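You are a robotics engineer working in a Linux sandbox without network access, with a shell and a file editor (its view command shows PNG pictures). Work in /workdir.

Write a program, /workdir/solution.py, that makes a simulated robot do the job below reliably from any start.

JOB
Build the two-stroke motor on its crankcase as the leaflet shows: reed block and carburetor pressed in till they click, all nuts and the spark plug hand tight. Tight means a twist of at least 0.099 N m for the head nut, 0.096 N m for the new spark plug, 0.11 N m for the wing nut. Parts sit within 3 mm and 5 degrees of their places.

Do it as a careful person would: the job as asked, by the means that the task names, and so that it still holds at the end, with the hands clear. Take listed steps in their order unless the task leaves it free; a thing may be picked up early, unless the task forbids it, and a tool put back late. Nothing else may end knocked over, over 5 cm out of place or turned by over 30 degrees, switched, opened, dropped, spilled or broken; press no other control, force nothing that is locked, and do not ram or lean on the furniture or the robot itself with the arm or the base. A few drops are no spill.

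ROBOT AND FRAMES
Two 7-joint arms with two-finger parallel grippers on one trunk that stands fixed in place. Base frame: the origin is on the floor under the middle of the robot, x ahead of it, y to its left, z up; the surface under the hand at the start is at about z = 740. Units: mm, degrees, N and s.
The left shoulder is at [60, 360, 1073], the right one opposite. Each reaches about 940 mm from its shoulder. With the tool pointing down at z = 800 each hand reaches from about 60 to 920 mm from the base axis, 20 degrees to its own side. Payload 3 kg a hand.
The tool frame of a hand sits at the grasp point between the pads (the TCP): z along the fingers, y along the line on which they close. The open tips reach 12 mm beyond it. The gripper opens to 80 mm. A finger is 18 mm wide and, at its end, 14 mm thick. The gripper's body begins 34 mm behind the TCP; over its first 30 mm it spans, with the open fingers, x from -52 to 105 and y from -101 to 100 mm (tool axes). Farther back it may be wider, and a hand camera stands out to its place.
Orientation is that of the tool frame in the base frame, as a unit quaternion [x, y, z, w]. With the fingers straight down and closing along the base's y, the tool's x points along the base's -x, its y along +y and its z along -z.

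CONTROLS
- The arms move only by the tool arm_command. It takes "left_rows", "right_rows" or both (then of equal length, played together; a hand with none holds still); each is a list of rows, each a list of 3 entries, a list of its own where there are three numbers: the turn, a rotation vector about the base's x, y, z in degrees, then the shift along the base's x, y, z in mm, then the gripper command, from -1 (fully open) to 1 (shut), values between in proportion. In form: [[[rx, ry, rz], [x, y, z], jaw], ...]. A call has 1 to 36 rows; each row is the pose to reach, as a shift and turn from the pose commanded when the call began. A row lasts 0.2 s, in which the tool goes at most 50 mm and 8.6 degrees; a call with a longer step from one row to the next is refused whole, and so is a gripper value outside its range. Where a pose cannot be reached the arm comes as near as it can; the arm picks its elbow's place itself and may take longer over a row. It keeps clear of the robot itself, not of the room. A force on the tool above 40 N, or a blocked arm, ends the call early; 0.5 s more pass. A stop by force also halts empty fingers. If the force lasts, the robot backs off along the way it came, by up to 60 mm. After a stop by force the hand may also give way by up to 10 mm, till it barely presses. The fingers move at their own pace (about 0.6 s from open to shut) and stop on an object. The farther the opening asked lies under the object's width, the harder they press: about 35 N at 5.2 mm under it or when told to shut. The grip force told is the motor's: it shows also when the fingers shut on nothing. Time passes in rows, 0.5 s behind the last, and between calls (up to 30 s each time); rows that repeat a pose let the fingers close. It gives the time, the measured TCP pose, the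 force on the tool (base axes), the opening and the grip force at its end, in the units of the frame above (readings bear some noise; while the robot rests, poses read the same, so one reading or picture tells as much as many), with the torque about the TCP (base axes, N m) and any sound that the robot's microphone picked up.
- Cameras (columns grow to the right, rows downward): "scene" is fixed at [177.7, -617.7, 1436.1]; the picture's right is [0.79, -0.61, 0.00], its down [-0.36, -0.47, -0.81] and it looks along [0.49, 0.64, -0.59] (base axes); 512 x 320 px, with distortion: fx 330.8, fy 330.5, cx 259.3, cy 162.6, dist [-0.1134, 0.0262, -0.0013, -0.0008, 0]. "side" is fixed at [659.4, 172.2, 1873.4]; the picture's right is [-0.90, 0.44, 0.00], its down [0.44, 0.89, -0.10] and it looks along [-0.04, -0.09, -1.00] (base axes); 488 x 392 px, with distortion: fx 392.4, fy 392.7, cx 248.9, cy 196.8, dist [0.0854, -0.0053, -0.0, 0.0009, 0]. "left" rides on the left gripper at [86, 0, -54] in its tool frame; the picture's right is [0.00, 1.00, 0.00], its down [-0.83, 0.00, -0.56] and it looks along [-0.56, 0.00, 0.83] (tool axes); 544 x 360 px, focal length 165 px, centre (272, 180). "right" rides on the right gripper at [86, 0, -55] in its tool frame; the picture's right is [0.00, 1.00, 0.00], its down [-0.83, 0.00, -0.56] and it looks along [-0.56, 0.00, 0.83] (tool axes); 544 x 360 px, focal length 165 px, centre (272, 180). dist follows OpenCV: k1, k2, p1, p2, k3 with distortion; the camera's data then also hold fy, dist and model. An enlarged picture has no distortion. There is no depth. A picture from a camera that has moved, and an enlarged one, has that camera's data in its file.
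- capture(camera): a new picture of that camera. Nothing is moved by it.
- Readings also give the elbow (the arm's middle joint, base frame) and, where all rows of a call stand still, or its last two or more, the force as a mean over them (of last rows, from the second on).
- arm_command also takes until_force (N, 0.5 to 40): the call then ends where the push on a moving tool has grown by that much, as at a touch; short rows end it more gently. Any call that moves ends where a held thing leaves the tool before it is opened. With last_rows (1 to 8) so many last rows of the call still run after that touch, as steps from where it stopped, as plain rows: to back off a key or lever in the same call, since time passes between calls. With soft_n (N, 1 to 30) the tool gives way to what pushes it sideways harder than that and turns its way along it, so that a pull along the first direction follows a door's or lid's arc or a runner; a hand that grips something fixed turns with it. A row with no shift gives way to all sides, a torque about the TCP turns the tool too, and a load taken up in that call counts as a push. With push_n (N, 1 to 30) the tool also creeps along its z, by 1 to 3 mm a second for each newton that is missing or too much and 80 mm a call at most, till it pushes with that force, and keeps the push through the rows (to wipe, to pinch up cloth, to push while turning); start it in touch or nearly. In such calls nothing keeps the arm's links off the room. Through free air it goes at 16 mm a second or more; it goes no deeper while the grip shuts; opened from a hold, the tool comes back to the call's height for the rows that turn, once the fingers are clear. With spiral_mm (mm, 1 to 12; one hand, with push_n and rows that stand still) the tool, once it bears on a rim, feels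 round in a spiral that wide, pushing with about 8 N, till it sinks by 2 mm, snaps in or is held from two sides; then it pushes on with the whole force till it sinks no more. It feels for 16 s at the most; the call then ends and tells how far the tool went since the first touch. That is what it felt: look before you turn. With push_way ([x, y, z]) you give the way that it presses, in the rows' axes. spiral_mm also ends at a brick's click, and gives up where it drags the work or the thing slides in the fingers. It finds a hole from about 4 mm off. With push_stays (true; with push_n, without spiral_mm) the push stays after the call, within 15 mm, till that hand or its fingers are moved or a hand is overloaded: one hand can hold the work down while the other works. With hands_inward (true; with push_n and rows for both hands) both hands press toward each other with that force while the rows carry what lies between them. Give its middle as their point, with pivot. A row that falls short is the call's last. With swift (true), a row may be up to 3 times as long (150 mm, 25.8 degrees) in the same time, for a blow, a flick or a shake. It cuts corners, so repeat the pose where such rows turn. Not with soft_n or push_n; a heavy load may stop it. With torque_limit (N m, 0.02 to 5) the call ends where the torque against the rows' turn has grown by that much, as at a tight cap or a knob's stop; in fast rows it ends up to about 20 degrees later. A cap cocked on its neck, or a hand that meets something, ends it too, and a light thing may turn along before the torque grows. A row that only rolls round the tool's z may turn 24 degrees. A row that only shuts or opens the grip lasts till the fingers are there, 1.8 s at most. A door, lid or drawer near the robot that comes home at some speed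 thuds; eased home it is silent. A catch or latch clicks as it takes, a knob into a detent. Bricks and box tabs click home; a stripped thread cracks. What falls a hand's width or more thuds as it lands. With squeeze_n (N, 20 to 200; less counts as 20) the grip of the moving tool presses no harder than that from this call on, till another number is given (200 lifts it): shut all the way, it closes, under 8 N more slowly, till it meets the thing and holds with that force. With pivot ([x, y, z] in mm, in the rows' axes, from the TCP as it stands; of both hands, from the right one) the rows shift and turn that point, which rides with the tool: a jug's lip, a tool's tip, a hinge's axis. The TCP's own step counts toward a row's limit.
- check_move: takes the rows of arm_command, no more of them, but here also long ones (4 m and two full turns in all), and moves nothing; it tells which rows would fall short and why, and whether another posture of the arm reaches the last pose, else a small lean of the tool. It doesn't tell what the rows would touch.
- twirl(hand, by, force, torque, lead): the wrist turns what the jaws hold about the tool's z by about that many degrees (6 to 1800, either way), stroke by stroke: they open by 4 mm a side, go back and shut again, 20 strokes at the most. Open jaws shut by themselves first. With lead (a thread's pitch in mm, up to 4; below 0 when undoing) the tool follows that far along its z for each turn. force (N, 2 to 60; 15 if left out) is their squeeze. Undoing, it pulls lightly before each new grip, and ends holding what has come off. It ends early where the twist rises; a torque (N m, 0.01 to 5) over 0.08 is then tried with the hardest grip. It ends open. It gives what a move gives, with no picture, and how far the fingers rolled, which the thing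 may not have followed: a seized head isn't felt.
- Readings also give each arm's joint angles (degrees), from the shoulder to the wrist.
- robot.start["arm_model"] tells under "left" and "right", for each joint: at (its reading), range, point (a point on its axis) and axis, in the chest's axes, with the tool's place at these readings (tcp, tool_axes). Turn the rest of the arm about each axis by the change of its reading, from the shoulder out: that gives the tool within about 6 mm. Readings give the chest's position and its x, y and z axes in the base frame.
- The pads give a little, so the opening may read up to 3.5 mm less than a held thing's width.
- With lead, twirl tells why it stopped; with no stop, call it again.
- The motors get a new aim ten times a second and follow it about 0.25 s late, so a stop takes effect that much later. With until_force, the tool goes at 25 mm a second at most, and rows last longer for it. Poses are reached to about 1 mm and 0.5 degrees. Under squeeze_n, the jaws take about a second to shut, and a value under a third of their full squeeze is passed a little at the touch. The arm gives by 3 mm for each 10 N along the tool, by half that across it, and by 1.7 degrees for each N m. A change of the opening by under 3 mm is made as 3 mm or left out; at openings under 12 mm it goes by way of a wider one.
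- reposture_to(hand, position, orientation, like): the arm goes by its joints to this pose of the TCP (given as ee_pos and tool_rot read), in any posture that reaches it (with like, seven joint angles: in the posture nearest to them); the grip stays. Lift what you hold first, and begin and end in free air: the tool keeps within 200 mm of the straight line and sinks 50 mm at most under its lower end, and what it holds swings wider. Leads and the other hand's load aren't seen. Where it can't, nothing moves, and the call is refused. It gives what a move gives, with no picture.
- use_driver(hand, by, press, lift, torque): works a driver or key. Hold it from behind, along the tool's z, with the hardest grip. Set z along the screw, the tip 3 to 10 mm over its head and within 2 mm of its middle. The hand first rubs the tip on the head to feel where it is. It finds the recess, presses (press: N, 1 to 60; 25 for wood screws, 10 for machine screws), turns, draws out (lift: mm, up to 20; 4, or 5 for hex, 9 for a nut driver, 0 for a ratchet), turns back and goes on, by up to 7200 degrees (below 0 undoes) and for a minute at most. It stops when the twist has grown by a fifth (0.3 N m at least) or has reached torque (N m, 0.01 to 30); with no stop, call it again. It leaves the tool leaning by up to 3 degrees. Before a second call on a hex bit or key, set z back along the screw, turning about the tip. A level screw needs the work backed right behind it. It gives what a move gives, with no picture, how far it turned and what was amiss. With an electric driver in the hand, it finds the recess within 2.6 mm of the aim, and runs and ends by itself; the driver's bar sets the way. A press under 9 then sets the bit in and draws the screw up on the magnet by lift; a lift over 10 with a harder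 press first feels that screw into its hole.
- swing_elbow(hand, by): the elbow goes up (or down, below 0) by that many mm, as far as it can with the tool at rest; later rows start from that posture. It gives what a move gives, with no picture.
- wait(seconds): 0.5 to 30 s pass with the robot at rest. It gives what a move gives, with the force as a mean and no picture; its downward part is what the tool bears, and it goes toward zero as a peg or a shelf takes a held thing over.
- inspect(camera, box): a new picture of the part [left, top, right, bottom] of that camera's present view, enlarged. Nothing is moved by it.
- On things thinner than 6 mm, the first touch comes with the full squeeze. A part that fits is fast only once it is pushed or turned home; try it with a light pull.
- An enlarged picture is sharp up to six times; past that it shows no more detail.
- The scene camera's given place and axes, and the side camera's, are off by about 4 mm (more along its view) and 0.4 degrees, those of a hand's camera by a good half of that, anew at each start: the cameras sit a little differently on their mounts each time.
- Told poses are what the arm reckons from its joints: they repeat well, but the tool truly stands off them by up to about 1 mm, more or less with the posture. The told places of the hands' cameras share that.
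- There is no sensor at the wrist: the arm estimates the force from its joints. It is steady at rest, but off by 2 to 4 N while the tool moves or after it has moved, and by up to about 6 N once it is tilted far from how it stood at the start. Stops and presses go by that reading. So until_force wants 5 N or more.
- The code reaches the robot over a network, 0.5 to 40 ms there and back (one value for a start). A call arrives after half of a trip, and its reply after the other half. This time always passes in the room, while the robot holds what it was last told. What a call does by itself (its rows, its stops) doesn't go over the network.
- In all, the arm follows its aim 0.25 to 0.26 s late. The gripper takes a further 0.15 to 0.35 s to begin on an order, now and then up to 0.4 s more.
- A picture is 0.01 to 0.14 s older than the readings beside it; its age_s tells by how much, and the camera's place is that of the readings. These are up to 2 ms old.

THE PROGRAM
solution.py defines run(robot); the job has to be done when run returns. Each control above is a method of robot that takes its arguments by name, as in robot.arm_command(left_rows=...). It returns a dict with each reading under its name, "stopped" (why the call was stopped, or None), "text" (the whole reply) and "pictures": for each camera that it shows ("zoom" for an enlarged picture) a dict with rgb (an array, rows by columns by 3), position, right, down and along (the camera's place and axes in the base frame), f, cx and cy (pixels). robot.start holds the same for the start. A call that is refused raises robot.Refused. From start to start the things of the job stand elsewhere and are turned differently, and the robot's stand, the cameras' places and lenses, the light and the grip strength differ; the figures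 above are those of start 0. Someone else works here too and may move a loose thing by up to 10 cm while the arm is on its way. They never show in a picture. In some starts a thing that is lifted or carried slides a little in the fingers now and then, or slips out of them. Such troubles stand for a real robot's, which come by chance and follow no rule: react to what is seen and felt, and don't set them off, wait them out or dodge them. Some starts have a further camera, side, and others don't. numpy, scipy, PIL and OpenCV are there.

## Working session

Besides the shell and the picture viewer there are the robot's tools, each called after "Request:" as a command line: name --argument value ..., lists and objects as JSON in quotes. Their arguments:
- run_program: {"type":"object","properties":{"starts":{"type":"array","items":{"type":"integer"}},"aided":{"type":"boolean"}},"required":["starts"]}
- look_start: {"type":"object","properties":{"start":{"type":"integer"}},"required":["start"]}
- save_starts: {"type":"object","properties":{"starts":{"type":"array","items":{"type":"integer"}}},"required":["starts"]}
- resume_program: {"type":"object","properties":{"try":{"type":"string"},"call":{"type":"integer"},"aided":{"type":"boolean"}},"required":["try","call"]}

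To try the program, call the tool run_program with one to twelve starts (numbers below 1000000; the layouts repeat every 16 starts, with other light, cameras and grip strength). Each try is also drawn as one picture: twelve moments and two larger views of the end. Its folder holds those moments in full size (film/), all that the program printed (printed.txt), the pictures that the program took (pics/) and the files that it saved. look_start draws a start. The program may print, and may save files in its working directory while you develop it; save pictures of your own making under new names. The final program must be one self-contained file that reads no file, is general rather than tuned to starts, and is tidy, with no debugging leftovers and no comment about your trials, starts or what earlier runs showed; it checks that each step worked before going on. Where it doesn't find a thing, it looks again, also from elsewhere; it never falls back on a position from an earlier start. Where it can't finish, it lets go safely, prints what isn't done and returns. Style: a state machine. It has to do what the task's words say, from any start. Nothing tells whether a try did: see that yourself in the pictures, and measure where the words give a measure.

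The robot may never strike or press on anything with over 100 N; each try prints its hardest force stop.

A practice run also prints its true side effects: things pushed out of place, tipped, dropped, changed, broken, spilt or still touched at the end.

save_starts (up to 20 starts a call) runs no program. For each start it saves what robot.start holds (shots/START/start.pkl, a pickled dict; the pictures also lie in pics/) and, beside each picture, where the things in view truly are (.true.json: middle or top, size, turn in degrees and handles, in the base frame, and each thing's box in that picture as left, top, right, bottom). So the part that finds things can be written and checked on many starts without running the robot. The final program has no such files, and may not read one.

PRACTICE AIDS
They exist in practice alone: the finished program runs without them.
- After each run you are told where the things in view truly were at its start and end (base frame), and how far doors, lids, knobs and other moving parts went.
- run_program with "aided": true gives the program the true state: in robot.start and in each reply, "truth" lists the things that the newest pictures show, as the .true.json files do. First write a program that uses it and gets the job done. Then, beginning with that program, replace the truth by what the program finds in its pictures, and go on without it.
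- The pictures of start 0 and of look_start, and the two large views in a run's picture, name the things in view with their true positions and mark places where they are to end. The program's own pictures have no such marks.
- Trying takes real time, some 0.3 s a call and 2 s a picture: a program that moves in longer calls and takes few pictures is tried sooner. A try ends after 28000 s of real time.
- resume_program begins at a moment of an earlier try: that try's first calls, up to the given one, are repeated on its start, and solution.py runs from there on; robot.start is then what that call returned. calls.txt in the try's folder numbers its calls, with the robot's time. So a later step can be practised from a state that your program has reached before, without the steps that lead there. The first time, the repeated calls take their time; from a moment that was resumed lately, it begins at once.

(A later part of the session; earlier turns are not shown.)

```bash
cd /workdir; awk -F'[][]' '$2>=688 && $2<=790' runs/061_start203/log.txt | cut -c1-230
```

```text
[688]   fit 7 wing_nut WING_NUT (735.67,-22.06,916.81) y-29.0 t0.0 moved [ 0.07 -0.17  0.04 -0.   -0.    0.21] [0.36]
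[688]   NOTE wing nut [ 1.07 -0.67  0.97] -28.98 0.36
[688] UNSCREWED 0.9312635745293869 (735.67,-22.06,916.81) y-29.0 t0.0
[689]     arm_c r 15  [735.0, -21.7, 954.8] F [-1.1, -0.1, 1.7] M [-0.1, 0.02, -0.03] gap 8.6 0.0 t 1836.6 q [19, 12, -9] 
[690]     arm_c r 1  [734.7, -21.3, 954.8] F [-0.8, -0.6, 1.5] M [-0.06, 0.06, -0.02] gap 76.0 0.1 t 1838.1 q [19, 12, -9] 
[691]     arm_c r 15 {'until_force': 8} [735.0, -20.8, 901.2] F [0.1, -0.8, 1.2] M [0.05, 0.13, 0.0] gap 76.0 0.1 t 1841.9 q [19, 11, -10] stopped in row 15 (right hand): the force on the tool changed by as much as was asked; the 
[692]     arm_c r 1 {'squeeze_n': 20} [734.6, -21.4, 901.4] F [0.0, -1.0, 0.3] M [0.06, 0.11, 0.03] gap 54.7 20.9 t 1843.8 q [19, 11, -10] 
[692] DISH GRIP 54.7
[693]     arm_c r 3  [734.8, -21.5, 901.4] F [-0.1, -1.2, 0.6] M [0.01, 0.09, -0.06] gap 54.7 21.4 t 1844.9 q [22, 8, -7] 
[694]     arm_c r 1 {'squeeze_n': 200} [734.8, -21.4, 901.3] F [-0.3, -0.7, 0.3] M [-0.02, 0.08, -0.07] gap 76.0 0.1 t 1846.0 q [22, 8, -7] 
[695]     arm_c r 2  [734.1, -21.8, 960.5] F [0.6, -0.7, -0.5] M [0.02, 0.25, -0.03] gap 76.0 0.1 t 1846.9 q [21, 8, -6] 
[696]     arm_c r 7  [711.1, -33.4, 955.2] F [-0.1, -0.1, 1.4] M [-0.21, 0.26, -0.04] gap 79.9 0.1 t 1849.0 q [23, 3, -5] 
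[697]     arm_c r 1  [711.2, -33.1, 955.6] F [0.5, -0.5, 2.0] M [-0.14, 0.22, -0.01] gap 79.9 0.2 t 1849.7 q [22, 4, -5] 
[698]     arm_c r 1  [711.5, -33.2, 956.3] F [-0.1, -0.7, 1.4] M [-0.06, 0.15, -0.1] gap 79.9 0.1 t 1850.4 q [25, 1, -6] 
[699]     arm_c r 1  [711.9, -33.2, 955.9] F [-0.7, -0.1, 2.7] M [-0.19, 0.23, -0.04] gap 79.9 0.0 t 1851.2 q [23, 4, -5] 
[700]     arm_c r 1  [711.5, -33.4, 955.9] F [-0.1, -0.3, 0.7] M [-0.1, 0.27, -0.05] gap 79.9 0.1 t 1851.9 q [24, 2, -5] 
[701]     arm_c r 1  [711.1, -32.6, 955.8] F [0.4, -0.5, 1.2] M [-0.09, 0.29, -0.1] gap 79.9 0.1 t 1852.6 q [23, 3, -5] 
[702]     arm_c r 1  [711.3, -32.8, 955.8] F [0.3, -1.2, 1.6] M [-0.06, 0.23, 0.02] gap 79.9 0.1 t 1853.3 q [24, 2, -5] 
[708] MEASURE A (711.30,-32.80,955.80) y-153.7 t145.1
[708] TRUTH ('filter dish', [735.0, -22.0, 889.0], -101.0, 0, [883.0, 894.0]) ('pleated filter', [735.0, -22.0, 900.0], -101.0, 0, [886.0, 914.0]) ('filter cover', [735.0, -22.0, 912.0], 7.0, 0, [907.0, 917.0]) ('small carburetor'
[708] RUN_DOWN wing nut 18
[709]     arm_c r 7  [734.1, -21.3, 949.5] F [0.1, -1.6, -0.2] M [0.14, 0.09, 0.02] gap 79.9 0.1 t 1855.7 q [24, 4, -3] 
[710]     arm_c r 1 {'squeeze_n': 200} [734.3, -21.4, 950.2] F [0.2, -0.4, 0.1] M [0.02, 0.22, -0.08] gap 8.6 0.1 t 1857.0 q [24, 4, -3] 
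[711]   fit 8 wing_nut WING_NUT (734.35,-22.07,916.83) y-30.3 t0.0 moved [ 0.26 -0.18  0.06  0.   -0.    1.28] [0.49]
[711]   NOTE wing nut [-0.24 -0.68  0.99] -30.34 0.49
[712]     arm_c r 16  [734.5, -21.0, 950.7] F [0.3, -2.3, 1.5] M [0.2, 0.11, 0.01] gap 8.6 0.0 t 1860.9 q [11, 24, -19] 
[713]     arm_c r 1  [734.7, -21.3, 950.7] F [-0.3, -2.5, 0.4] M [0.2, 0.02, -0.03] gap 8.6 0.0 t 1861.6 q [11, 24, -19] 
[714]     arm_c r 4 {'until_force': 6} [734.6, -21.3, 939.1] F [-0.1, -0.4, 0.9] M [0.03, 0.09, -0.06] gap 8.6 0.1 t 1862.9 q [11, 24, -19] 
[715]     arm_c r 22  [734.9, -21.5, 940.2] F [0.0, -1.6, 0.0] M [0.04, 0.16, -0.02] gap 9.0 0.8 t 1867.8 q [29, -4, 3] 
[716]     arm_c r 1  [735.1, -21.5, 940.4] F [-0.5, -1.5, 1.7] M [0.06, 0.13, -0.15] gap 9.0 0.4 t 1868.5 q [30, -5, 4] 
[717]     arm_c r 2  [734.9, -21.3, 951.8] F [0.0, -0.1, 1.1] M [-0.02, 0.12, -0.16] gap 8.6 0.0 t 1869.4 q [30, -5, 4] 
[718]   fit 9 wing_nut WING_NUT (734.38,-21.30,916.56) y-11.9 t0.0 moved [-0.21  0.09  0.15  0.   -0.    0.26] [0.41]
[718]   NOTE wing nut [-0.21  0.09  0.73] -11.9 0.41
[718]   NOTE turned by 161.56 lag -1.56
[719]     arm_c r 21  [734.9, -21.9, 950.7] F [-0.2, -0.1, 1.5] M [-0.12, 0.08, 0.03] gap 8.6 0.1 t 1874.4 q [12, 22, -18] 
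[720]     arm_c r 4  [734.7, -21.6, 949.8] F [-0.3, -0.4, 0.5] M [0.03, 0.14, -0.11] gap 8.6 0.0 t 1875.7 q [9, 27, -22] 
[721]     arm_c r 1  [734.6, -21.2, 950.7] F [0.7, 0.0, 0.9] M [0.03, 0.13, -0.12] gap 8.6 0.1 t 1876.4 q [9, 27, -21] 
[722]     arm_c r 4 {'until_force': 6} [734.3, -21.3, 939.5] F [0.7, 0.1, 0.1] M [-0.06, 0.21, -0.03] gap 8.6 0.0 t 1877.7 q [9, 27, -22] 
[723]     arm_c r 21  [734.5, -20.9, 939.4] F [-0.5, -1.7, 1.2] M [0.14, -0.02, -0.08] gap 13.0 0.1 t 1883.0 q [26, 0, 0] 
[724]     arm_c r 4  [734.5, -21.4, 939.4] F [1.0, -1.9, 0.9] M [0.13, 0.21, 0.21] gap 8.6 17.9 t 1884.9 q [30, -5, 4] 
[725]     arm_c r 2  [734.7, -20.7, 951.6] F [-0.6, 0.5, 0.1] M [-0.01, 0.0, -0.03] gap 3.6 0.0 t 1885.9 q [30, -5, 4] heard: pop
[726]   fit 10 wing_nut WING_NUT (733.34,-20.55,916.16) y-7.9 t0.0 moved [-0.26 -0.16  0.15  0.   -0.   -0.64] [0.45]
[726]   NOTE wing nut [-1.26  0.84  0.33] -7.94 0.45
[726]   NOTE turned by 176.03 lag 2.4
[727]     arm_c r 22  [734.4, -21.8, 950.0] F [0.3, -0.6, -0.2] M [0.03, 0.17, -0.07] gap 9.4 0.0 t 1891.1 q [12, 23, -18] heard: snap
[728]     arm_c r 4  [734.3, -21.6, 950.0] F [-0.5, -0.2, 1.2] M [0.11, 0.12, 0.04] gap 9.4 0.0 t 1892.5 q [9, 28, -22] 
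[729]     arm_c r 1  [734.4, -21.8, 949.6] F [0.4, -0.4, 0.1] M [0.04, 0.05, 0.0] gap 9.4 0.0 t 1893.2 q [9, 28, -22] 
[730]     arm_c r 4 {'until_force': 6} [734.3, -21.3, 939.1] F [0.8, -1.0, 0.8] M [0.04, 0.1, 0.02] gap 9.4 0.1 t 1894.5 q [9, 28, -22] 
[731]     arm_c r 7  [734.3, -21.0, 938.7] F [-0.5, -0.7, 0.7] M [0.11, 0.1, 0.49] gap 14.0 25.3 t 1897.0 q [14, 19, -15] 
[732]     arm_c r 2  [735.1, -21.2, 951.4] F [0.2, -0.6, -0.5] M [0.03, 0.13, -0.05] gap 8.3 0.0 t 1898.2 q [14, 19, -15] stopped in row 2 (right hand): the held thing left the tool; the commanded pose is now the measured one
[733]   fit 11 wing_nut WING_NUT (734.98,-22.16,916.08) y-27.1 t0.0 moved [-0.11  0.23  0.14  0.    0.   -0.38] [0.41]
[733]   NOTE wing nut [ 0.39 -0.77  0.24] -27.14 0.41
[733]   NOTE turned by 19.2 lag 17.27
[733] TIGHTEN wing nut 18
[734]     arm_c r 9  [734.1, -20.7, 950.5] F [1.4, -1.8, 1.5] M [0.18, 0.24, -0.07] gap 8.3 0.1 t 1900.8 q [20, 10, -8] 
[735]     arm_c r 1  [735.1, -21.5, 950.4] F [0.2, -1.5, 0.6] M [0.14, 0.14, -0.06] gap 42.1 0.0 t 1901.9 q [20, 10, -8] 
[736]   fit 12 wing_nut WING_NUT (734.91,-22.11,916.18) y-27.7 t0.0 moved [-0.18 -0.22  0.2   0.   -0.   -0.97] [0.49]
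[736]   NOTE wing nut [ 0.32 -0.72  0.34] -27.72 0.49
[737]     arm_c r 1  [735.2, -21.6, 950.4] F [0.3, -1.4, 0.1] M [0.09, 0.17, -0.04] gap 42.1 0.1 t 1902.8 q [20, 10, -8] 
[738]     arm_c r 5 {'until_force': 8} [734.6, -21.7, 933.3] F [-0.2, -0.6, 0.2] M [-0.14, 0.19, -0.05] gap 42.1 0.0 t 1904.3 q [20, 10, -8] 
[739]   fit 13 wing_nut WING_NUT (734.55,-21.98,916.30) y-27.9 t0.0 moved [-0.05 -0.1   0.32  0.   -0.    1.3 ] [0.51]
[739]   NOTE wing nut [-0.05 -0.6   0.46] -27.89 0.51
[740]     arm_c r 1  [734.6, -21.4, 933.8] F [0.2, -2.0, 0.1] M [0.03, 0.08, 0.0] gap 42.1 0.2 t 1905.2 q [20, 10, -8] 
[741]     arm_c r 1  [734.1, -22.0, 933.8] F [-1.7, 0.3, 2.2] M [-0.1, -0.07, -0.16] gap 42.1 0.0 t 1905.9 q [20, 10, -8] 
[742]     arm_c r 1  [734.3, -22.2, 934.2] F [-0.3, -0.2, 1.4] M [-0.05, 0.09, -0.11] gap 42.1 0.0 t 1906.6 q [20, 10, -8] 
[743]     arm_c r 1  [734.3, -22.2, 934.0] F [-0.1, 0.4, -0.1] M [-0.03, 0.01, 0.01] gap 42.1 0.1 t 1907.3 q [20, 10, -8] 
[744]     arm_c r 1  [734.8, -21.5, 934.0] F [0.7, -1.3, 0.7] M [0.03, 0.25, -0.04] gap 42.1 0.3 t 1908.0 q [20, 10, -8] 
[745]     arm_c r 1  [734.4, -22.0, 933.9] F [-0.2, -1.5, 0.7] M [0.18, 0.1, -0.12] gap 42.1 0.2 t 1908.7 q [20, 10, -8] 
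[746]     twirl r 0 {'by': 24.0, 'force': 40, 'torque': 0.16} [734.4, -22.1, 933.3] F [0.0, -1.4, 1.3] M [0.15, 0.07, -0.14] gap 45.7 0.1 t 1921.2 q [20, 10, -8] fingers rolled: 0.0 strokes: 2 stopped: the twist at the wrist rose 
[747]     arm_c r 1  [734.4, -22.1, 933.3] F [0.0, -1.2, 1.2] M [0.14, 0.07, -0.13] gap 41.8 0.2 t 1922.4 q [20, 10, -8] 
[747] TRUTH ('filter cover', [735.0, -22.0, 912.0], 8.0, 0, [907.0, 917.0]) ('reed block', [735.0, -22.0, 820.0], -91.0, 0, [800.0, 841.0]) ('small carburetor', [735.0, -36.0, 879.0], -89.0, 0, [831.0, 926.0]) ('wing nut', [735.0,
[748]     arm_c r 1  [734.4, -22.0, 952.8] F [0.3, 0.4, -0.9] M [0.0, 0.1, -0.01] gap 41.8 0.0 t 1923.1 q [20, 10, -8] 
[748] TIGHTEN wing nut 18
[749]     arm_c r 3  [734.5, -21.3, 950.7] F [0.8, -0.7, 0.1] M [-0.03, 0.19, -0.06] gap 41.8 0.0 t 1924.4 q [21, 9, -7] 
[750]     arm_c r 1  [734.5, -21.3, 950.8] F [0.5, -0.8, -0.1] M [-0.03, 0.16, -0.05] gap 41.8 0.0 t 1925.1 q [21, 9, -7] 
[751]   fit 14 wing_nut WING_NUT (734.47,-21.75,916.19) y-27.6 t0.0 moved [-0.13  0.14  0.23  0.   -0.   -0.79] [0.49]
[751]   NOTE wing nut [-0.13 -0.36  0.35] -27.55 0.49
[752]     arm_c r 2  [734.4, -20.9, 951.0] F [0.8, -1.0, 0.8] M [0.02, 0.19, -0.03] gap 41.8 0.0 t 1926.2 q [20, 10, -8] 
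[753]     arm_c r 5 {'until_force': 8} [735.0, -21.6, 933.9] F [0.4, -1.6, 0.3] M [0.15, 0.11, 0.0] gap 41.8 0.0 t 1927.7 q [20, 10, -8] 
[754]   fit 15 wing_nut WING_NUT (734.66,-22.03,916.25) y-27.7 t0.0 moved [ 0.07 -0.14  0.29  0.   -0.   -0.94] [0.52]
[754]   NOTE wing nut [ 0.07 -0.64  0.41] -27.7 0.52
[755]     arm_c r 1  [734.9, -21.5, 934.1] F [0.6, -2.1, 0.4] M [0.21, 0.17, 0.05] gap 41.8 0.0 t 1928.6 q [20, 10, -8] 
[756]     arm_c r 1  [735.0, -21.7, 933.9] F [-0.3, -2.5, 1.0] M [0.25, -0.01, -0.02] gap 41.8 0.1 t 1929.3 q [20, 10, -8] 
[757]     arm_c r 1  [734.4, -22.4, 934.5] F [0.9, -0.7, 1.3] M [0.09, 0.11, -0.09] gap 41.8 0.1 t 1930.0 q [20, 10, -8] 
[758]     arm_c r 1  [734.3, -22.1, 934.0] F [-0.4, -0.9, 1.0] M [0.09, 0.08, 0.01] gap 41.8 0.1 t 1930.7 q [20, 10, -8] 
[759]     arm_c r 1  [734.3, -22.3, 934.1] F [0.6, -0.9, -0.8] M [0.07, 0.14, 0.08] gap 41.8 0.0 t 1931.4 q [20, 10, -8] 
[760]     arm_c r 1  [734.9, -21.9, 934.1] F [-0.2, -1.0, 0.0] M [0.14, -0.04, -0.06] gap 41.8 0.0 t 1932.1 q [20, 10, -8] 
[761]     twirl r 0 {'by': 24.0, 'force': 40, 'torque': 0.16} [734.5, -21.8, 933.4] F [-0.3, -0.3, 1.5] M [0.0, 0.1, -0.11] gap 45.7 0.0 t 1944.3 q [20, 10, -8] fingers rolled: 2.0 strokes: 2 stopped: the twist at the wrist rose t
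[762]     arm_c r 1  [734.5, -21.8, 933.4] F [-0.3, -0.3, 1.3] M [0.0, 0.1, -0.1] gap 41.8 0.1 t 1945.5 q [20, 10, -8] 
[762] TRUTH ('filter cover', [735.0, -22.0, 912.0], 8.0, 0, [907.0, 917.0]) ('reed block', [735.0, -22.0, 820.0], -91.0, 0, [800.0, 841.0]) ('small carburetor', [735.0, -36.0, 879.0], -89.0, 0, [831.0, 926.0]) ('wing nut', [735.0,
[763]     arm_c r 1  [734.5, -22.2, 953.3] F [0.7, -1.1, 0.2] M [0.13, 0.17, -0.04] gap 41.8 0.1 t 1946.2 q [20, 10, -8] 
[764]   fit 16 wing_nut WING_NUT (734.55,-22.04,916.03) y-27.4 t0.0 moved [-0.04 -0.15  0.2   0.   -0.   -0.68] [0.48]
[764]   NOTE wing nut [-0.04 -0.65  0.2 ] -27.43 0.48
[764] RESULT dish turned -27.434115589363028 0.11936675244218603
[765]     arm_c r 9  [711.1, -32.7, 955.6] F [-2.1, -0.5, 2.5] M [-0.08, 0.12, -0.05] gap 79.6 0.0 t 1948.9 q [24, 2, -3] 
[766]     arm_c r 1  [711.2, -32.7, 955.6] F [-1.5, 0.7, 1.3] M [-0.18, 0.11, -0.12] gap 79.6 0.0 t 1949.6 q [24, 3, -3] 
[767]     arm_c r 1  [712.2, -33.4, 956.5] F [-0.4, -0.4, 1.2] M [-0.13, 0.13, -0.06] gap 79.6 0.1 t 1950.3 q [26, 1, -3] 
[768]     arm_c r 1  [711.5, -32.7, 955.4] F [-1.5, -0.6, 1.1] M [0.01, 0.07, 0.03] gap 79.6 0.0 t 1951.0 q [24, 2, -3] 
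[774] MEASURE B (711.50,-32.70,955.40) y-152.9 t145.1
[774] TRUTH ('filter dish', [735.0, -22.0, 889.0], -100.0, 0, [883.0, 894.0]) ('pleated filter', [735.0, -22.0, 900.0], -100.0, 0, [886.0, 914.0]) ('filter cover', [735.0, -22.0, 912.0], 8.0, 0, [907.0, 917.0]) ('small carburetor'
[775]     arm_c r 9  [734.9, -21.8, 949.8] F [-1.8, -2.0, 1.5] M [0.11, 0.04, -0.05] gap 79.6 0.1 t 1953.7 q [19, 12, -9] 
[776]     arm_c r 1  [734.9, -21.9, 949.7] F [-1.2, -1.8, 1.9] M [0.12, 0.08, -0.01] gap 41.8 0.0 t 1954.8 q [19, 12, -9] 
[777]   fit 17 wing_nut WING_NUT (734.64,-21.90,916.16) y-27.4 t0.0 moved [ 0.04 -0.02  0.13  0.   -0.   -0.67] [0.51]
[777]   NOTE wing nut [ 0.04 -0.52  0.33] -27.43 0.51
[778]     arm_c r 1  [734.3, -21.4, 950.1] F [0.1, -0.6, 0.2] M [0.06, 0.1, -0.06] gap 41.8 0.1 t 1955.7 q [19, 12, -9] 
[779]     arm_c r 4 {'until_force': 8} [734.3, -21.4, 934.3] F [-0.2, -0.8, 0.9] M [0.13, 0.04, -0.02] gap 41.8 0.1 t 1957.0 q [19, 12, -9] 
[780]     arm_c r 1  [735.0, -22.2, 934.2] F [-1.0, -0.6, 0.6] M [0.1, -0.03, -0.03] gap 41.8 0.0 t 1957.7 q [19, 12, -9] 
[781]     arm_c r 1  [734.9, -22.0, 933.4] F [-0.5, -0.1, 1.2] M [-0.12, 0.04, -0.04] gap 41.8 0.0 t 1958.4 q [19, 11, -9] 
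[782]     arm_c r 1  [734.9, -22.0, 934.4] F [-0.3, -0.4, 0.3] M [-0.04, 0.16, -0.05] gap 41.8 0.0 t 1959.1 q [19, 12, -9] 
[783]     twirl r 0 {'by': -24, 'force': 40, 'torque': 1.0} [734.8, -21.8, 933.7] F [-0.4, 0.4, 1.1] M [-0.05, 0.08, -0.09] gap 46.4 0.0 t 1964.5 q [16, 15, -13] fingers rolled: -24.0 strokes: 1
[784]     arm_c r 1  [734.8, -21.8, 933.7] F [-0.5, 0.2, 1.0] M [-0.05, 0.07, -0.09] gap 42.5 0.0 t 1965.6 q [16, 15, -13] 
[785]   fit 18 wing_nut WING_NUT (734.85,-22.12,916.11) y-27.1 t0.0 moved [ 0.25 -0.24  0.08  0.    0.   -0.32] [0.52]
[785]   NOTE wing nut [ 0.25 -0.74  0.28] -27.07 0.52
[786]     arm_c r 1  [734.8, -21.8, 953.7] F [0.2, 0.0, 1.5] M [-0.03, 0.15, -0.1] gap 42.5 0.0 t 1966.5 q [16, 16, -12] 
[786] STROKE -24 1.0 turned -0.4 total -48.6 yaw -27.1 None ['pop', 'snap']
[787]     arm_c r 17  [734.2, -21.4, 950.4] F [1.1, -0.4, 1.4] M [0.07, 0.26, -0.03] gap 42.5 0.1 t 1970.6 q [29, -3, 2] 
[788]     arm_c r 1 {'squeeze_n': 200} [734.2, -21.4, 950.4] F [1.1, -0.4, 1.0] M [0.07, 0.25, -0.03] gap 9.0 0.1 t 1971.9 q [29, -3, 2] 
[789]   fit 19 wing_nut WING_NUT (734.48,-21.31,916.06) y-27.3 t0.0 moved [-0.12  0.07  0.02  0.   -0.   -0.58] [0.46]
[789]   NOTE wing nut [-0.12  0.07  0.22] -27.33 0.46
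[790]     arm_c r 1  [734.2, -21.5, 950.4] F [0.5, -1.1, 0.5] M [0.07, 0.19, -0.02] gap 9.0 0.1 t 1972.9 q [29, -3, 2] 
```

```bash
cd /workdir; cat dev/p6_job.py
```

```text
# ---------------------------------------------------------------- the job

HOVER, CRUISE = 75.0, 260.0
WORK_AREA = ((560, -360), (920, 360))
CALIBRATION_POSES = ((0, 0), (0, 75), (30, 0), (0, -75), (0, -150), (35, -160))
SURVEY_SHIFTS = ((0, 0), (-60, 110), (70, -90), (60, 130), (-80, -100))
SEARCH_ROLLS, SEARCH_OFFSETS = (0, -130, 80), (0, 0, 0, 0, 300, -300, 150, -150, 0, -400, 400)
ENGINE_BOX = [(x, y, z) for x, z in ((-50, 0), (135, 0), (-32, 95), (32, 95)) for y in (-38, 38)]
MAX_SETBACKS, MAX_STAGES, MAX_PRESSES = 8, 70, 3
SEATED, THREAD_LEAD = 2.6, 4.5
TWIST = 0.16
WING_TRAVEL, WING_PITCH, WING_STROKE = 5.0, 0.8, 24.0
FORK_GAP, FORK_PLAY, FORK_STOP = 9.0, 18.0, 0.1

# Tightening the wing nut drags the carburetor round a little, so it goes in turned the other way by this much.
CARB_LEAD = 1.5

# Where fingertips can press the push fits home once a part is on: their gap, and the height over the part's seat.
PRESS_POINTS = {REED_BLOCK: (16, 21), CARB: (12, 42), WING: (38, 0)}


class Setback(Exception):
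    """A stage didn't work out, but may on another go."""


class Stuck(Exception):
    """The job can't go on."""


def around(shape, pose, border):
    points = apply(pose, shape.edges[:, :3])
    return np.vstack([points + border * way for way in np.vstack([np.eye(3), -np.eye(3)])[[0, 1, 3, 4]]])


def surely(stop):
    if stop:
        raise Setback(stop)


class Builder:
    """The state machine: each state is a method that does one stage and returns the state that follows."""

    def __init__(self, robot):
        self.sounds = []
        self.hands = [Hand(robot, side, self.sounds) for side in ("left", "right")]
        self.engine, self.fixtures, self.lost = {}, {}, {}
        self.loose, self.fitted, self.failed_plans = [], [], []
        self.plan = self.held = None
        self.thread_left = WING_TRAVEL
        self.stages = self.setbacks = self.surveys = self.searches = self.presses = self.torque_stops = self.slips = 0

    def run(self):
        state = self.find_crankcase
        while state is not None:
            self.stages += 1
            try:
                state = state()
            except (Setback, Stuck) as why:
                print(f"{self.step[0].name}: {why}")
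                self.setbacks += 1
                state = self.give_up if isinstance(why, Stuck) or self.setbacks > MAX_SETBACKS else self.recover
            if self.stages == MAX_STAGES:
                state = self.give_up

    # What is known

    @property
    def step(self):
        return STEPS[min(len(self.fitted), len(STEPS) - 1)]

    @property
    def wanted(self):
        return [kind for kind, _ in STEPS[len(self.fitted):]]

    def bench(self, hand):
        return self.engine[hand][2, 3] - DECK_HEIGHT

    def motor_solids(self, hand):
        return [solid.placed(self.engine[hand]) for solid in self.motor().solids]

    def motor(self):
        """The crankcase and what is on it as one shape."""
        edges = [moved_edges(thing.kind.shape.edges, thing.pose) for thing in self.fitted if thing.kind.finish != "screw"]
        return Shape([CRANKCASE.edges, *edges],
                     CRANKCASE.solids + [solid for thing in self.fitted for solid in thing.solids], 360, 2.0, 0.1)

    def terrain(self, hand, things, without=None):
        """The bench with the motor, the fixtures and the given things on it."""
        solids = self.motor_solids(hand) + [solid for thing in things for solid in thing.solids]
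        solids += [solid for shape, pose in self.fixtures.items() if shape is not without for solid in shape.placed(pose)]
        return Terrain(solids, min(map(self.bench, self.hands)) - 0.5)

    def others(self, thing):
        return [other for other in self.loose if other is not thing]

    def lose(self, thing, place):
        self.loose, self.lost[thing.kind.part] = self.others(thing), np.array([*place[:2], self.bench(self.hands[0])])

    def missing(self):
        """The parts that have been lost and not seen since."""
        return [part for part in self.lost if room_for(part, self.loose, self.wanted)]

    def seat(self, hand):
        """Where the present step's part belongs."""
        return self.engine[hand] @ frame(self.step[1])

    def open_fits(self):
        """How many of the push fits up to the present step haven't clicked home, or have popped out again."""
        due = sum(kind.finish == "press" for kind, _ in STEPS[:len(self.fitted) + 1])
        return due - self.sounds.count("snap") + self.sounds.count("pop")

    @property
    def tight(self):
        """A single stop at the torque may be a chance snag; two in a row are the seat."""
        return self.torque_stops >= 2

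    def holding(self):
        return self.held is not None and self.plan.hand.gap > self.plan.grip.width - self.plan.grip.give

    def check_hold(self):
        if not self.holding():
            raise Setback("it slipped out")

    def height(self):
        """How far the held part is above its seat."""
        hand = self.plan.hand
        return (hand.pose @ self.held @ inverse(self.plan.righting) - self.seat(hand))[2, 3]

    def target(self, height):
        """The tool's pose that holds the part so high over where it is to go."""
        plan = self.plan
        seat = self.seat(plan.hand) if plan.spot is None else plan.spot
        wanted = shifted(seat @ frame(yaw=plan.yaw) @ plan.righting, height * UP)
        if plan.thing.kind.shape.period <= 60:
            wanted = frame(wanted[:3, 3], yaw_of(wanted @ plan.hold @ self.held))
        return wanted @ inverse(self.held)

    # Getting about

    def travel(self, hand, goal):
        """Takes the other hand out of the way, and this one to the goal."""
        for other in self.hands:
            if other is not hand and norm((other.pose - other.rest)[:3, 3]) > 20:
                self.retire(other)
        if hand.askew:
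            self.retire(hand)
        self.cross(hand, goal)

    def retire(self, hand):
        """Takes the hand to its rest, and there puts the arm back in its usual posture if it has drifted from it."""
        try:
            self.cross(hand, hand.rest)
        finally:
            if hand.askew and hand.pose[2, 3] > self.bench(hand) + CRUISE:
                hand.straighten()

    def cross(self, hand, goal):
        """Goes up, across and down to the goal, or as near above it as is safe."""
        laden = self.held is not None and hand is self.plan.hand
        terrain, start = self.terrain(hand, self.others(self.plan.thing if laden else None)), hand.pose

        def room(pose):
            below = terrain.headroom(apply(pose @ self.held, self.plan.thing.kind.shape.hull))[-1] if laden else math.inf
            return min(below, headroom(hand, pose, FULL_GAP, terrain)[-1])

        def lifted(pose, height):
            return hand.within_reach(shifted(pose, max(0.0, height - pose[2, 3]) * UP), 5)

        for _ in range(3):
            goal = lifted(goal, goal[2, 3] + 3 - room(hand.within_reach(goal, 5)))
        height = max(goal[2, 3], min(start[2, 3], terrain.bench + CRUISE))
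        for _ in range(4):
            lack = 15 - min(map(room, hand.route(lifted(start, height), lifted(goal, height), 40)))
            if lack < 1:
                break
            height += lack
        surely(hand.move(lifted(start, height), lifted(goal, height), goal))

    def nearer_hand(self, place):
        return min(self.hands, key=lambda hand: norm(place - hand.shoulder))

    def easiest(self, ways, gap):
        """Of these hands and poses, the least awkward."""
        terrain = self.terrain(self.hands[0], self.loose)
        return min(ways, key=lambda way: strain(way[0], shifted(way[1], 6 * UP), gap, terrain)[0])

    def upright_at(self, place, gap):
        """The hand, and its upright pose, that get best to this place in the crankcase's frame."""
        return self.easiest([(hand, frame(apply(self.engine[hand], place), yaw, 180))
                             for hand in self.hands for yaw in ALL_ROUND], gap)

    # Looking

    def register(self, hand):
        """Brings the hand's idea of the crankcase's place up to date."""
        top = self.seat(hand)[:3, 3] + (self.step[0].entry - 12) * UP
        view = hand.look(top + square(45, 45))
        if self.held is not None:
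            view.blockers += self.plan.thing.kind.shape.placed(view.tool @ self.held, 1.5)
        spread = np.array([0.1, 0.1, 0.05, 0.01, 0.01, 0.05])
        self.engine[hand] = fit([view], self.motor(), self.engine[hand], spread, (4, 3, 2, 1.5))

    def study_hold(self):
        """Looks where the part now lies in the fingers."""
        self.check_hold()
        plan = self.plan
        if plan.grip.blind:
            return
        shape = plan.grip.held_shape or plan.thing.kind.shape
        view = plan.hand.look(around(shape, plan.hand.pose @ self.held, 5))
        step, small = 0.5 * shape.step, shape.radius < 10
        turn = min(6.0, math.degrees(2.5 * step / shape.radius))
        poses = [view.tool @ frame(pitch=turn * pitch, roll=turn * roll) @ self.held
                 for pitch in (0, -1, 1, -2, 2, -3, 3) for roll in (0, -1, 1)]
        shifts = grid(step, (0, 0) if small else (-4, 4), (-2.5, 2.5), (-3, 12))
        spread = np.array([0.1 if small else 1.0, 1, 3, 2, 2, 1.5 if shape.period else 0.01])
        pose, clear = track(view, shape, poses, shifts, step, spread, view.tool)
        held = inverse(view.tool) @ pose
        note("held", held[:3, 3], "slid", (held - self.held)[:3, 3], turn_between(self.held, held), clear)
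        if clear > 0.25:
            self.held = held

    def seen_on_guide(self, low, high):
        """The pose in which the present part is seen between these heights over its seat; None if it isn't."""
        hand, kind = self.plan.hand, self.step[0]
        seat = self.seat(hand) @ frame(yaw=self.plan.yaw)
        view = hand.look(np.vstack([around(kind.shape, shifted(seat, height * UP), 8) for height in (max(low, 0), high - 8)]))
        view.blockers += self.motor_solids(hand)
        turning = kind.finish in ("screw", "spin")
        poses = [turned(seat, yaw) for yaw in (yaw_steps(kind.shape, 0.8) if turning else [0])]
        found, clear = track(view, kind.shape, poses, grid(0.7, (0, 0), (0, 0), (low, high)), 0.7,
                             np.array([0.1, 0.1, high, 0.5, 0.5, 90 if turning else 1]), np.eye(4))
        note("verify", (inverse(seat) @ found)[:3, 3], turn_between(seat, found), clear)
        there = clear > 0.75 * kind.clear and (found - seat)[2, 3] > -SEATED and has_tint(view, kind, found)
        return found if there else None

    def wing_nut(self, height):
        """The wing nut's pose on its stud."""
        hand = self.plan.hand
        pose = frame(self.seat(hand)[:3, 3] + height * UP)
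        view = hand.look(around(WING_NUT, pose, 5))
        _, pose = peaks(view, WING_NUT, pose, 1, 0.5)[0]
        pose = fit([view], WING_NUT, pose, np.array([0.5, 0.5, 0.3, 0.01, 0.01, 10]), (4, 3, 2))
        note("wing nut", (pose - self.seat(hand))[:3, 3], yaw_of(pose), clarity(view, WING_NUT, pose))
        if (clarity(view, WING_NUT, pose) or 0) < 0.2:
            raise Setback("it isn't seen on its stud")
        return pose

    # The states: getting to know the bench

    def find_crankcase(self):
        views = [hand.first_view for hand in self.hands]
        for back, aside in SURVEY_SHIFTS:
            clear, pose = best_sighting(views, CRANKCASE, WORK_AREA, BENCH_HEIGHT + DECK_HEIGHT, 120)
            if clear > 0.3:
                break
            for hand in self.hands:
                hand.move(frame((520 + back, hand.sign * (260 + aside), 1130), pitch=187))
            corners = [(x, y, BENCH_HEIGHT) for x, y in itertools.product(*zip(*WORK_AREA))]
            views = [hand.look(corners, 2) for hand in self.hands]
        else:
            raise Stuck("the crankcase isn't in sight")
        self.engine = {hand: pose for hand in self.hands}
        behind = (pose[:2, 3] + (80, -120), pose[:2, 3] + (320, 360))
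        self.fixtures[LEAFLET] = best_sighting(views, LEAFLET, behind, BENCH_HEIGHT, 50)[1]
        return self.calibrate_cameras

    def calibrate_cameras(self):
        for hand in self.hands:
            poses, views = [], []
            for lean, roll in CALIBRATION_POSES:
                pose = hand.leaning(apply(self.engine[hand], (30, 0, 30)), lean, roll) @ frame((0, 0, -125))
                self.travel(hand, hand.within_reach(pose, 15))
                poses.append(hand.pose)
                views.append(hand.look(apply(self.engine[hand], ENGINE_BOX)))
            hand.settle_mount(poses, views)
            _, pose = peaks(views[0], CRANKCASE, self.engine[hand], 14, 2, 12)[0]
            hand.correction, self.engine[hand] = calibrate(views, CRANKCASE, pose)
            if np.median([clarity(view, CRANKCASE, self.engine[hand]) or 0 for view in views]) < 0.35:
                raise Stuck("the crankcase isn't where it seemed to be")
        return self.survey

    def survey(self):
        """Looks over both halves of the bench for the parts that are still to go on, each time from elsewhere."""
        back, aside = SURVEY_SHIFTS[self.surveys % len(SURVEY_SHIFTS)]
        sights = []
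        for hand in self.hands[::-1]:
            hand.asked_gap = FULL_GAP
            middle = self.engine[hand][:3, 3] + (5 + 0.7 * back, hand.sign * (250 + 0.7 * aside), -DECK_HEIGHT)
            pose = frame(pitch=187)
            self.travel(hand, shifted(pose, middle + (-90, hand.sign * 0.3 * aside, 380) - (pose @ hand.mount)[:3, 3]))
            view = hand.look(middle + [(x, y, 0) for x in (-235, 210) for y in (-235, 235)], 4)
            sights.append((view, (middle[:2] - 240, middle[:2] + 240), middle[2]))
        for shape in (BOARD, RACK):
            clear, pose = max((seen for view, area, bench in sights for seen in sightings(view, shape, area, bench, 3)),
                              key=lambda seen: seen[0])
            if clear > 0.5 and norm((pose - self.fixtures.get(shape, pose))[:2, 3]) < 110:
                self.fixtures[shape] = frame((*pose[:2, 3], min(map(self.bench, self.hands))), yaw_of(pose))
        wanted, ground = self.wanted, self.terrain(self.hands[0], [])
        seen = [(float(thing.seen_closely), thing) for thing in self.loose]
        for sight, kind in itertools.product(sights, dict.fromkeys(wanted)):
            seen += things_seen(*sight, kind, wanted.count(kind), ground)
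        self.loose = sort_out(seen, wanted)
        self.surveys += 1
        return self.choose

    def strays(self, hand, part, poses, middle, half):
        """Looks from these poses for a part within `half` of the middle; tells the likeliest finds first."""
        views, engine, hand.asked_gap = [], self.engine[hand], FULL_GAP
        for pose in poses:
            self.travel(hand, pose)
            views.append(hand.look(middle + square(half, half) * 1.2, 4 if half > 100 else None))
< truncated lines 315-424 >
... self.to_spot(thing, terrain, kind, spot, [yaw for yaw in laid if onward[yaw]])
                    plan = self.cheapest(replace(plan, cost=plan.cost + onward[plan.yaw].cost) for plan in plans)
                if plan:
                    return plan
        return None

    def approach(self):
        """Goes over the part and takes a close look at it."""
        plan = self.plan
        hand, thing, shape = plan.hand, plan.thing, plan.thing.kind.shape
        hand.asked_gap = FULL_GAP
        self.travel(hand, shifted(plan.grasp, HOVER * UP))
        view = hand.look(np.vstack([around(shape, turned(thing.pose, yaw), 10) for yaw in (0, 180)]))
        _, pose = peaks(view, shape, thing.pose, 10, 0.6 * shape.step, 60 if shape.period == 60 else 24)[0]
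        pose = fit([view], shape, pose, lying(shape, 3, 1.5 if shape.radius > 20 else 0.05, 8))
        if (clarity(view, shape, pose) or 0) < 0.8 * thing.kind.clear or not has_tint(view, thing.kind, pose):
            raise Setback(f"the {thing.kind.name} isn't where it was")
        thing.pose = shape.not_under(pose, self.bench(hand) - 0.2)
        if shape is CYLINDER and exhaust_shown(view, turned(pose, 180)) > exhaust_shown(view, pose):
            thing.pose = turned(thing.pose, 180)
            self.setbacks += 1
            return self.choose
        return self.grip

    def grip(self):
        plan = self.plan
        hand, thing, shape = plan.hand, plan.thing, plan.thing.kind.shape
        hand.set_gap(plan.grip.open_gap)
        surely(hand.move(shifted(plan.grasp, 35 * thing.pose[:3, 2]), pace=20))
        stop = hand.move(shifted(plan.grasp, 2.5 * plan.grounded * UP), pace=4, until_force=10)
        if (hand.pose - plan.grasp)[2, 3] > 3 + 2.5 * plan.grounded:
            surely(stop)
        for tries_left in (1, 0):
            view = hand.look(around(shape, thing.pose, 4))
            if not plan.grip.blind:
                pose, clear = track(view, shape, [thing.pose], square(0.4 * shape.step, 3), 0.4 * shape.step,
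                                    lying(shape, 3, 2, 3), np.eye(4))
                if clear < 0.25:
                    raise Setback("it isn't between the fingers")
                thing.pose = pose
            off = (plan.grasp - view.tool)[:3, 3] * (1, 1, 0)
            if norm(off) < 0.9 or not tries_left:
                break
            hand.move(shifted(hand.aim, off), until_force=8)
        looked_from, pressing = hand.pose, {}
        if plan.grounded and hand.move(shifted(hand.aim, -6 * UP), pace=1, until_force=6):
            pressing = {"push_n": 4, "push_way": (-UP).tolist()}
            hand.command([np.zeros(6)] * 3, **pressing)
        hand.set_gap(0, squeeze_n=plan.grip.squeeze, **pressing)
        if not -plan.grip.give < hand.gap - plan.grip.width < 2 + 0.4 * abs(plan.rock):
            raise Setback("the grip missed it")
        self.held = inverse(shifted(view.tool, plan.grounded * (hand.pose - looked_from)[2, 3] * UP)) @ thing.pose
        note("before", self.held[:3, 3], "plan", inverse(plan.hold)[:3, 3])
        self.held[1, 3] = (frame(roll=-plan.rock) @ inverse(plan.hold))[1, 3]
        surely(hand.move(shifted(hand.pose, 25 * UP), pace=6))
        self.study_hold()
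        return self.carry

    def carry(self):
        plan = self.plan
        self.travel(plan.hand, self.target(35 + plan.thing.kind.entry * (plan.spot is None)))
        self.study_hold()
        return self.insert if plan.spot is None else self.set_down

    def set_down(self):
        plan = self.plan
        hand, thing = plan.hand, plan.thing
        surely(hand.move(self.target(24), pace=12))
        hand.move(self.target(-3), pace=1.5, until_force=6)
        self.check_hold()
        pose = hand.pose @ self.held @ inverse(plan.righting)
        thing.kind, thing.pose = plan.becomes, frame((*pose[:2, 3], plan.spot[2, 3]), yaw_of(pose))
        self.let_go(40)
        return self.choose

    def let_go(self, rise):
        hand = self.plan.hand
        hand.set_gap(self.plan.grip.open_gap)
        self.held = None
        surely(hand.move(shifted(hand.pose, rise * UP), pace=10))

    # The states: fitting it

    def insert(self):
        """Threads the part onto its studs or into its hole, and lowers it as far as the hand may go."""
        plan = self.plan
        hand, kind = plan.hand, self.step[0]
        self.register(hand)
        surely(hand.move(self.target(kind.entry + 8), pace=12))
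        self.study_hold()
        surely(hand.move(self.target(kind.entry + 3), pace=3))
        room = headroom(hand, self.target(0), plan.grip.open_gap, self.terrain(hand, self.others(plan.thing)))[0]
        sunk = (inverse(plan.hold) - self.held)[2, 3] if kind.release[0] else 0.0
        plan.release = max(kind.release[0] + sunk, 1 - room, 0)
        bottom = plan.release or -2.0
        stop = hand.move(self.target(bottom if kind.finish == "screw" else max(kind.entry - 6, bottom)), pace=0.8, until_force=6)
        self.check_hold()
        note("first down to", self.height(), stop is not None)
        if stop and self.height() > kind.entry - 1.8:
            hand.command([np.zeros(6)] * 2, push_n=9, spiral_mm=4, push_way=(-UP).tolist())
            self.check_hold()
            note("spiral to", self.height(), (hand.pose - self.target(0))[:2, 3])
            if self.height() > kind.entry - 1.8 and not hand.move(shifted(hand.aim, 8 * UP), pace=1, until_force=9):
                raise Setback("it doesn't find its way in")
        if kind.finish == "screw":
            return self.screw if kind is not SPARK_PLUG else self.release
        if self.height() > bottom + 1:
            hand.move(shifted(hand.aim, (bottom - self.height()) * UP), pace=2, until_force=10)
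            self.check_hold()
        note("down to", self.height(), "of", plan.release)
        if kind.finish == "press":
            hand.push_down(25)
        elif self.height() > plan.release + 2.5:
            raise Setback("it sticks on the way down")
        return self.release

    def release(self):
        self.let_go(35 + max(0.0, self.step[0].entry - self.plan.release))
        return self.verify

    def verify(self):
        """Looks whether the part is on its seat, and what it still needs."""
        plan = self.plan
        hand, kind = plan.hand, self.step[0]
        hand.set_gap(FULL_GAP)
        pose = self.seen_on_guide(-4, kind.entry + 3 if kind.finish != "drop" else 8)
        for roll in (-120, 20):
            if pose is None:
                self.travel(hand, hand.leaning(self.seat(hand)[:3, 3] + (kind.entry + 60) * UP, 0, roll))
                pose = self.seen_on_guide(-4, kind.entry + 3)
        if pose is None:
            self.lose(plan.thing, self.seat(hand)[:3, 3])
            self.plan = None
            raise Setback("it isn't on the motor")
        plan.thing.kind, plan.thing.pose = kind, pose
        seated = (pose - self.seat(hand))[2, 3] < SEATED
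        unclicked = self.open_fits() > 0 or kind.finish == "press" and not seated
        if kind in PRESS_POINTS and unclicked and self.presses < MAX_PRESSES:
            return self.press_home
        self.presses = 0
        if kind.finish == "screw" and not (self.tight and seated):
            return self.regrip
        if kind.finish == "spin" and not self.tight:
            return self.run_down
        if not seated:
            self.plan = None
            raise Setback("it isn't down on its seat")
        self.engine[hand] = shifted(self.engine[hand], 0.4 * (pose - self.seat(hand))[2, 3] * UP)
        self.loose.remove(plan.thing)
        self.fitted.append(Thing(kind, frame(self.step[1], plan.yaw)))
        self.stages, self.setbacks, self.failed_plans = 0, 0, []
        return self.choose

    def regrip(self):
        """Sets the open fingers upright round the hexagon of a part that stands in or on its thread."""
        plan, kind = self.plan, self.step[0]
        height = (plan.thing.pose - self.seat(plan.hand))[2, 3]
        tip, gap = (14, 28) if kind is SPARK_PLUG else (2, 25)
        plan.hand, goal = self.upright_at(self.step[1] + (height + tip + TIP) * UP, gap)
        hand = plan.hand
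        self.travel(hand, shifted(goal, 55 * UP))
        hand.set_gap(gap)
        self.register(hand)
        goal[:2, 3] = self.seat(hand)[:2, 3]
        surely(hand.move(goal, pace=4, until_force=8))
        if self.tight:
            hand.twirl(-360, lead=-1.0)
        return self.screw

    def twist(self, by, squeeze, **options):
        stop = self.plan.hand.twirl(by, squeeze, torque=TWIST, **options)
        self.torque_stops = self.torque_stops + 1 if "torque" in str(stop) else self.torque_stops if stop else 0
        return stop

    def screw(self):
        self.held, self.torque_stops = None, 0
        for _ in range(7):
            stop = self.twist(1800, 15, lead=1.0)
            if self.tight:
                return self.release
            if "torque" not in str(stop):
                surely(stop)
        raise Setback("it doesn't come tight")

    def press_home(self):
        """Presses on the topmost part with the fingertips, so that the push fits under it click."""
        gap, height = PRESS_POINTS[self.step[0]]
        hand, top = self.upright_at(self.step[1] + (height + TIP) * UP, gap)
        self.plan.hand = hand
        self.travel(hand, shifted(top, 55 * UP))
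        hand.set_gap(gap)
        hand.move(shifted(top, 4 * UP), pace=5, until_force=8)
        hand.push_down(25 + 3 * self.presses)
        self.presses += 1
        hand.move(shifted(top, 12 * UP), pace=3)
        hand.move(shifted(top, 55 * UP))
        return self.verify

    def stroke_from(self, height, yaw, least):
        """The tool's pose over the stud, at this yaw or its opposite, from which it can turn at least so far
        clockwise, and how far it can."""
        hand = self.plan.hand
        last = turned(hand.leaning(self.seat(hand)[:3, 3] + height * UP, 0, sum(hand.roll_range) / 2), -100)
        turn = (yaw - yaw_of(last) - least) % 180 + least
        return turned(last, turn), turn

    def run_down(self):
        """Runs the wing nut nearly down in the loose fork of the fingers: a firm grip would lever the carburetor out."""
        hand, nut = self.plan.hand, self.plan.thing
        self.thread_left = max(self.thread_left, (nut.pose - self.seat(hand))[2, 3] - 1.5)
        if self.thread_left < FORK_STOP + 0.05:
            return self.tighten
        self.travel(hand, self.stroke_from(self.thread_left + 22 + TIP, yaw_of(hand.pose), 0)[0])
        hand.set_gap(FORK_GAP, squeeze_n=200)
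        nut.pose = self.wing_nut(self.thread_left)
        while self.thread_left > FORK_STOP + 0.05:
            start, room = self.stroke_from(self.thread_left + 11 + TIP, yaw_of(nut.pose), FORK_PLAY + 10)
            turn = min(room - FORK_PLAY, 360 * (self.thread_left - FORK_STOP) / WING_PITCH)
            hand.settle(shifted(start, 11 * UP), 0.6)
            surely(hand.move(start, pace=3, until_force=6))
            hand.move(turned(start, -turn - FORK_PLAY))
            hand.move(shifted(hand.aim, 12 * UP), pace=6)
            before, nut.pose = nut.pose, self.wing_nut(self.thread_left - WING_PITCH * turn / 360)
            lag = (turn - yaw_of(before) + yaw_of(nut.pose) + 20) % 180 - 20
            note("turned by", turn - lag, "lag", lag)
            self.thread_left -= WING_PITCH * (turn - lag) / 360
            if lag > 15:
                break
        return self.tighten

    def tighten(self):
        """One short stroke on the wing nut, from a well-centred grip on the wings' ends or, if that slips, their faces."""
        hand, nut, height = self.plan.hand, self.plan.thing, max(0, self.thread_left)
        gap, tip, across, squeeze = (42, 6, 90, 40) if self.slips < 2 else (12, 9.8, 0, 15)
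        expected, open_fits = yaw_of(nut.pose), self.open_fits()
        self.travel(hand, self.stroke_from(height + 22 + TIP, expected + across, 45)[0])
        hand.set_gap(gap)
        seen = [self.wing_nut(height)]
        start, _ = self.stroke_from(height + tip + TIP, yaw_of(seen[0]) + across, 45)
        hand.move(shifted(start, (hand.pose - start)[2, 3] * UP))
        surely(hand.move(start, pace=4, until_force=8))
        seen.append(self.wing_nut(height))
        lags = [wrapped(yaw_of(pose) - expected, 180) for pose in seen]
        lag = float(np.median([0, *lags]))
        start = turned(start, lag - lags[0])
        start[:2, 3] = seen[-1][:2, 3]
        hand.settle(start, 0.25)
        turn = WING_STROKE / 3 if self.twist(WING_STROKE, squeeze) else WING_STROKE
        nut.pose = turned(nut.pose, lag - turn)
        self.thread_left -= WING_PITCH * (turn - lag) / 360
        self.slips += lag > 0.6 * WING_STROKE
        hand.set_gap(gap)
        TT(self, hand)
        surely(hand.move(shifted(hand.pose, 20 * UP)))
        return self.release if self.tight or self.open_fits() > max(0, open_fits) else self.tighten

    # The states: troubles and the end

    def recover(self):
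        """Backs away after a setback. A part that is still held gets another go, or is put back."""
        plan = self.plan
        if plan is None:
            return self.survey if LEAFLET in self.fixtures and self.hands[1].calibrated else self.calibrate_cameras
        hand = plan.hand
        if self.holding():
            if self.setbacks % 3 == 0:
                plan.put_back()
            return self.carry
        lost, self.held = self.held is not None, None
        if not lost:
            self.failed_plans.append(plan)
            hand.set_gap(max(hand.gap, plan.grip.open_gap))
        over_seat = plan.spot is None and norm((hand.pose - self.seat(hand))[:2, 3]) < 45
        hand.move(hand.within_reach(shifted(hand.pose, 50 * UP), 4), pace=15)
        if over_seat:
            return self.verify
        astray = lost or plan.thing.kind.part in self.lost
        self.lose(plan.thing, (2 * hand.pose + plan.thing.pose)[:3, 3] / 3 if lost else plan.thing.pose[:3, 3])
        self.plan = None
        return self.choose if astray else self.survey

    def give_up(self):
        if self.holding():
            hand = self.plan.hand
            self.plan.put_back()
            with contextlib.suppress(Setback):
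                self.cross(hand, self.target(30))
            hand.move(shifted(hand.pose, -250 * UP), pace=4, until_force=8)
            with contextlib.suppress(Setback):
                self.let_go(50)
        print("Not done:", ", ".join(kind.name for kind in self.wanted))
        return self.finish

    def finish(self):
        self.held = None
        for hand in self.hands if self.engine else ():
            with contextlib.suppress(Setback):
                self.cross(hand, hand.rest)
        if len(self.fitted) == len(STEPS):
            print("The motor is built." if self.open_fits() <= 0 else "Not done: a push fit hasn't clicked home.")
        return None


def run(robot):
    Builder(robot).run()
```

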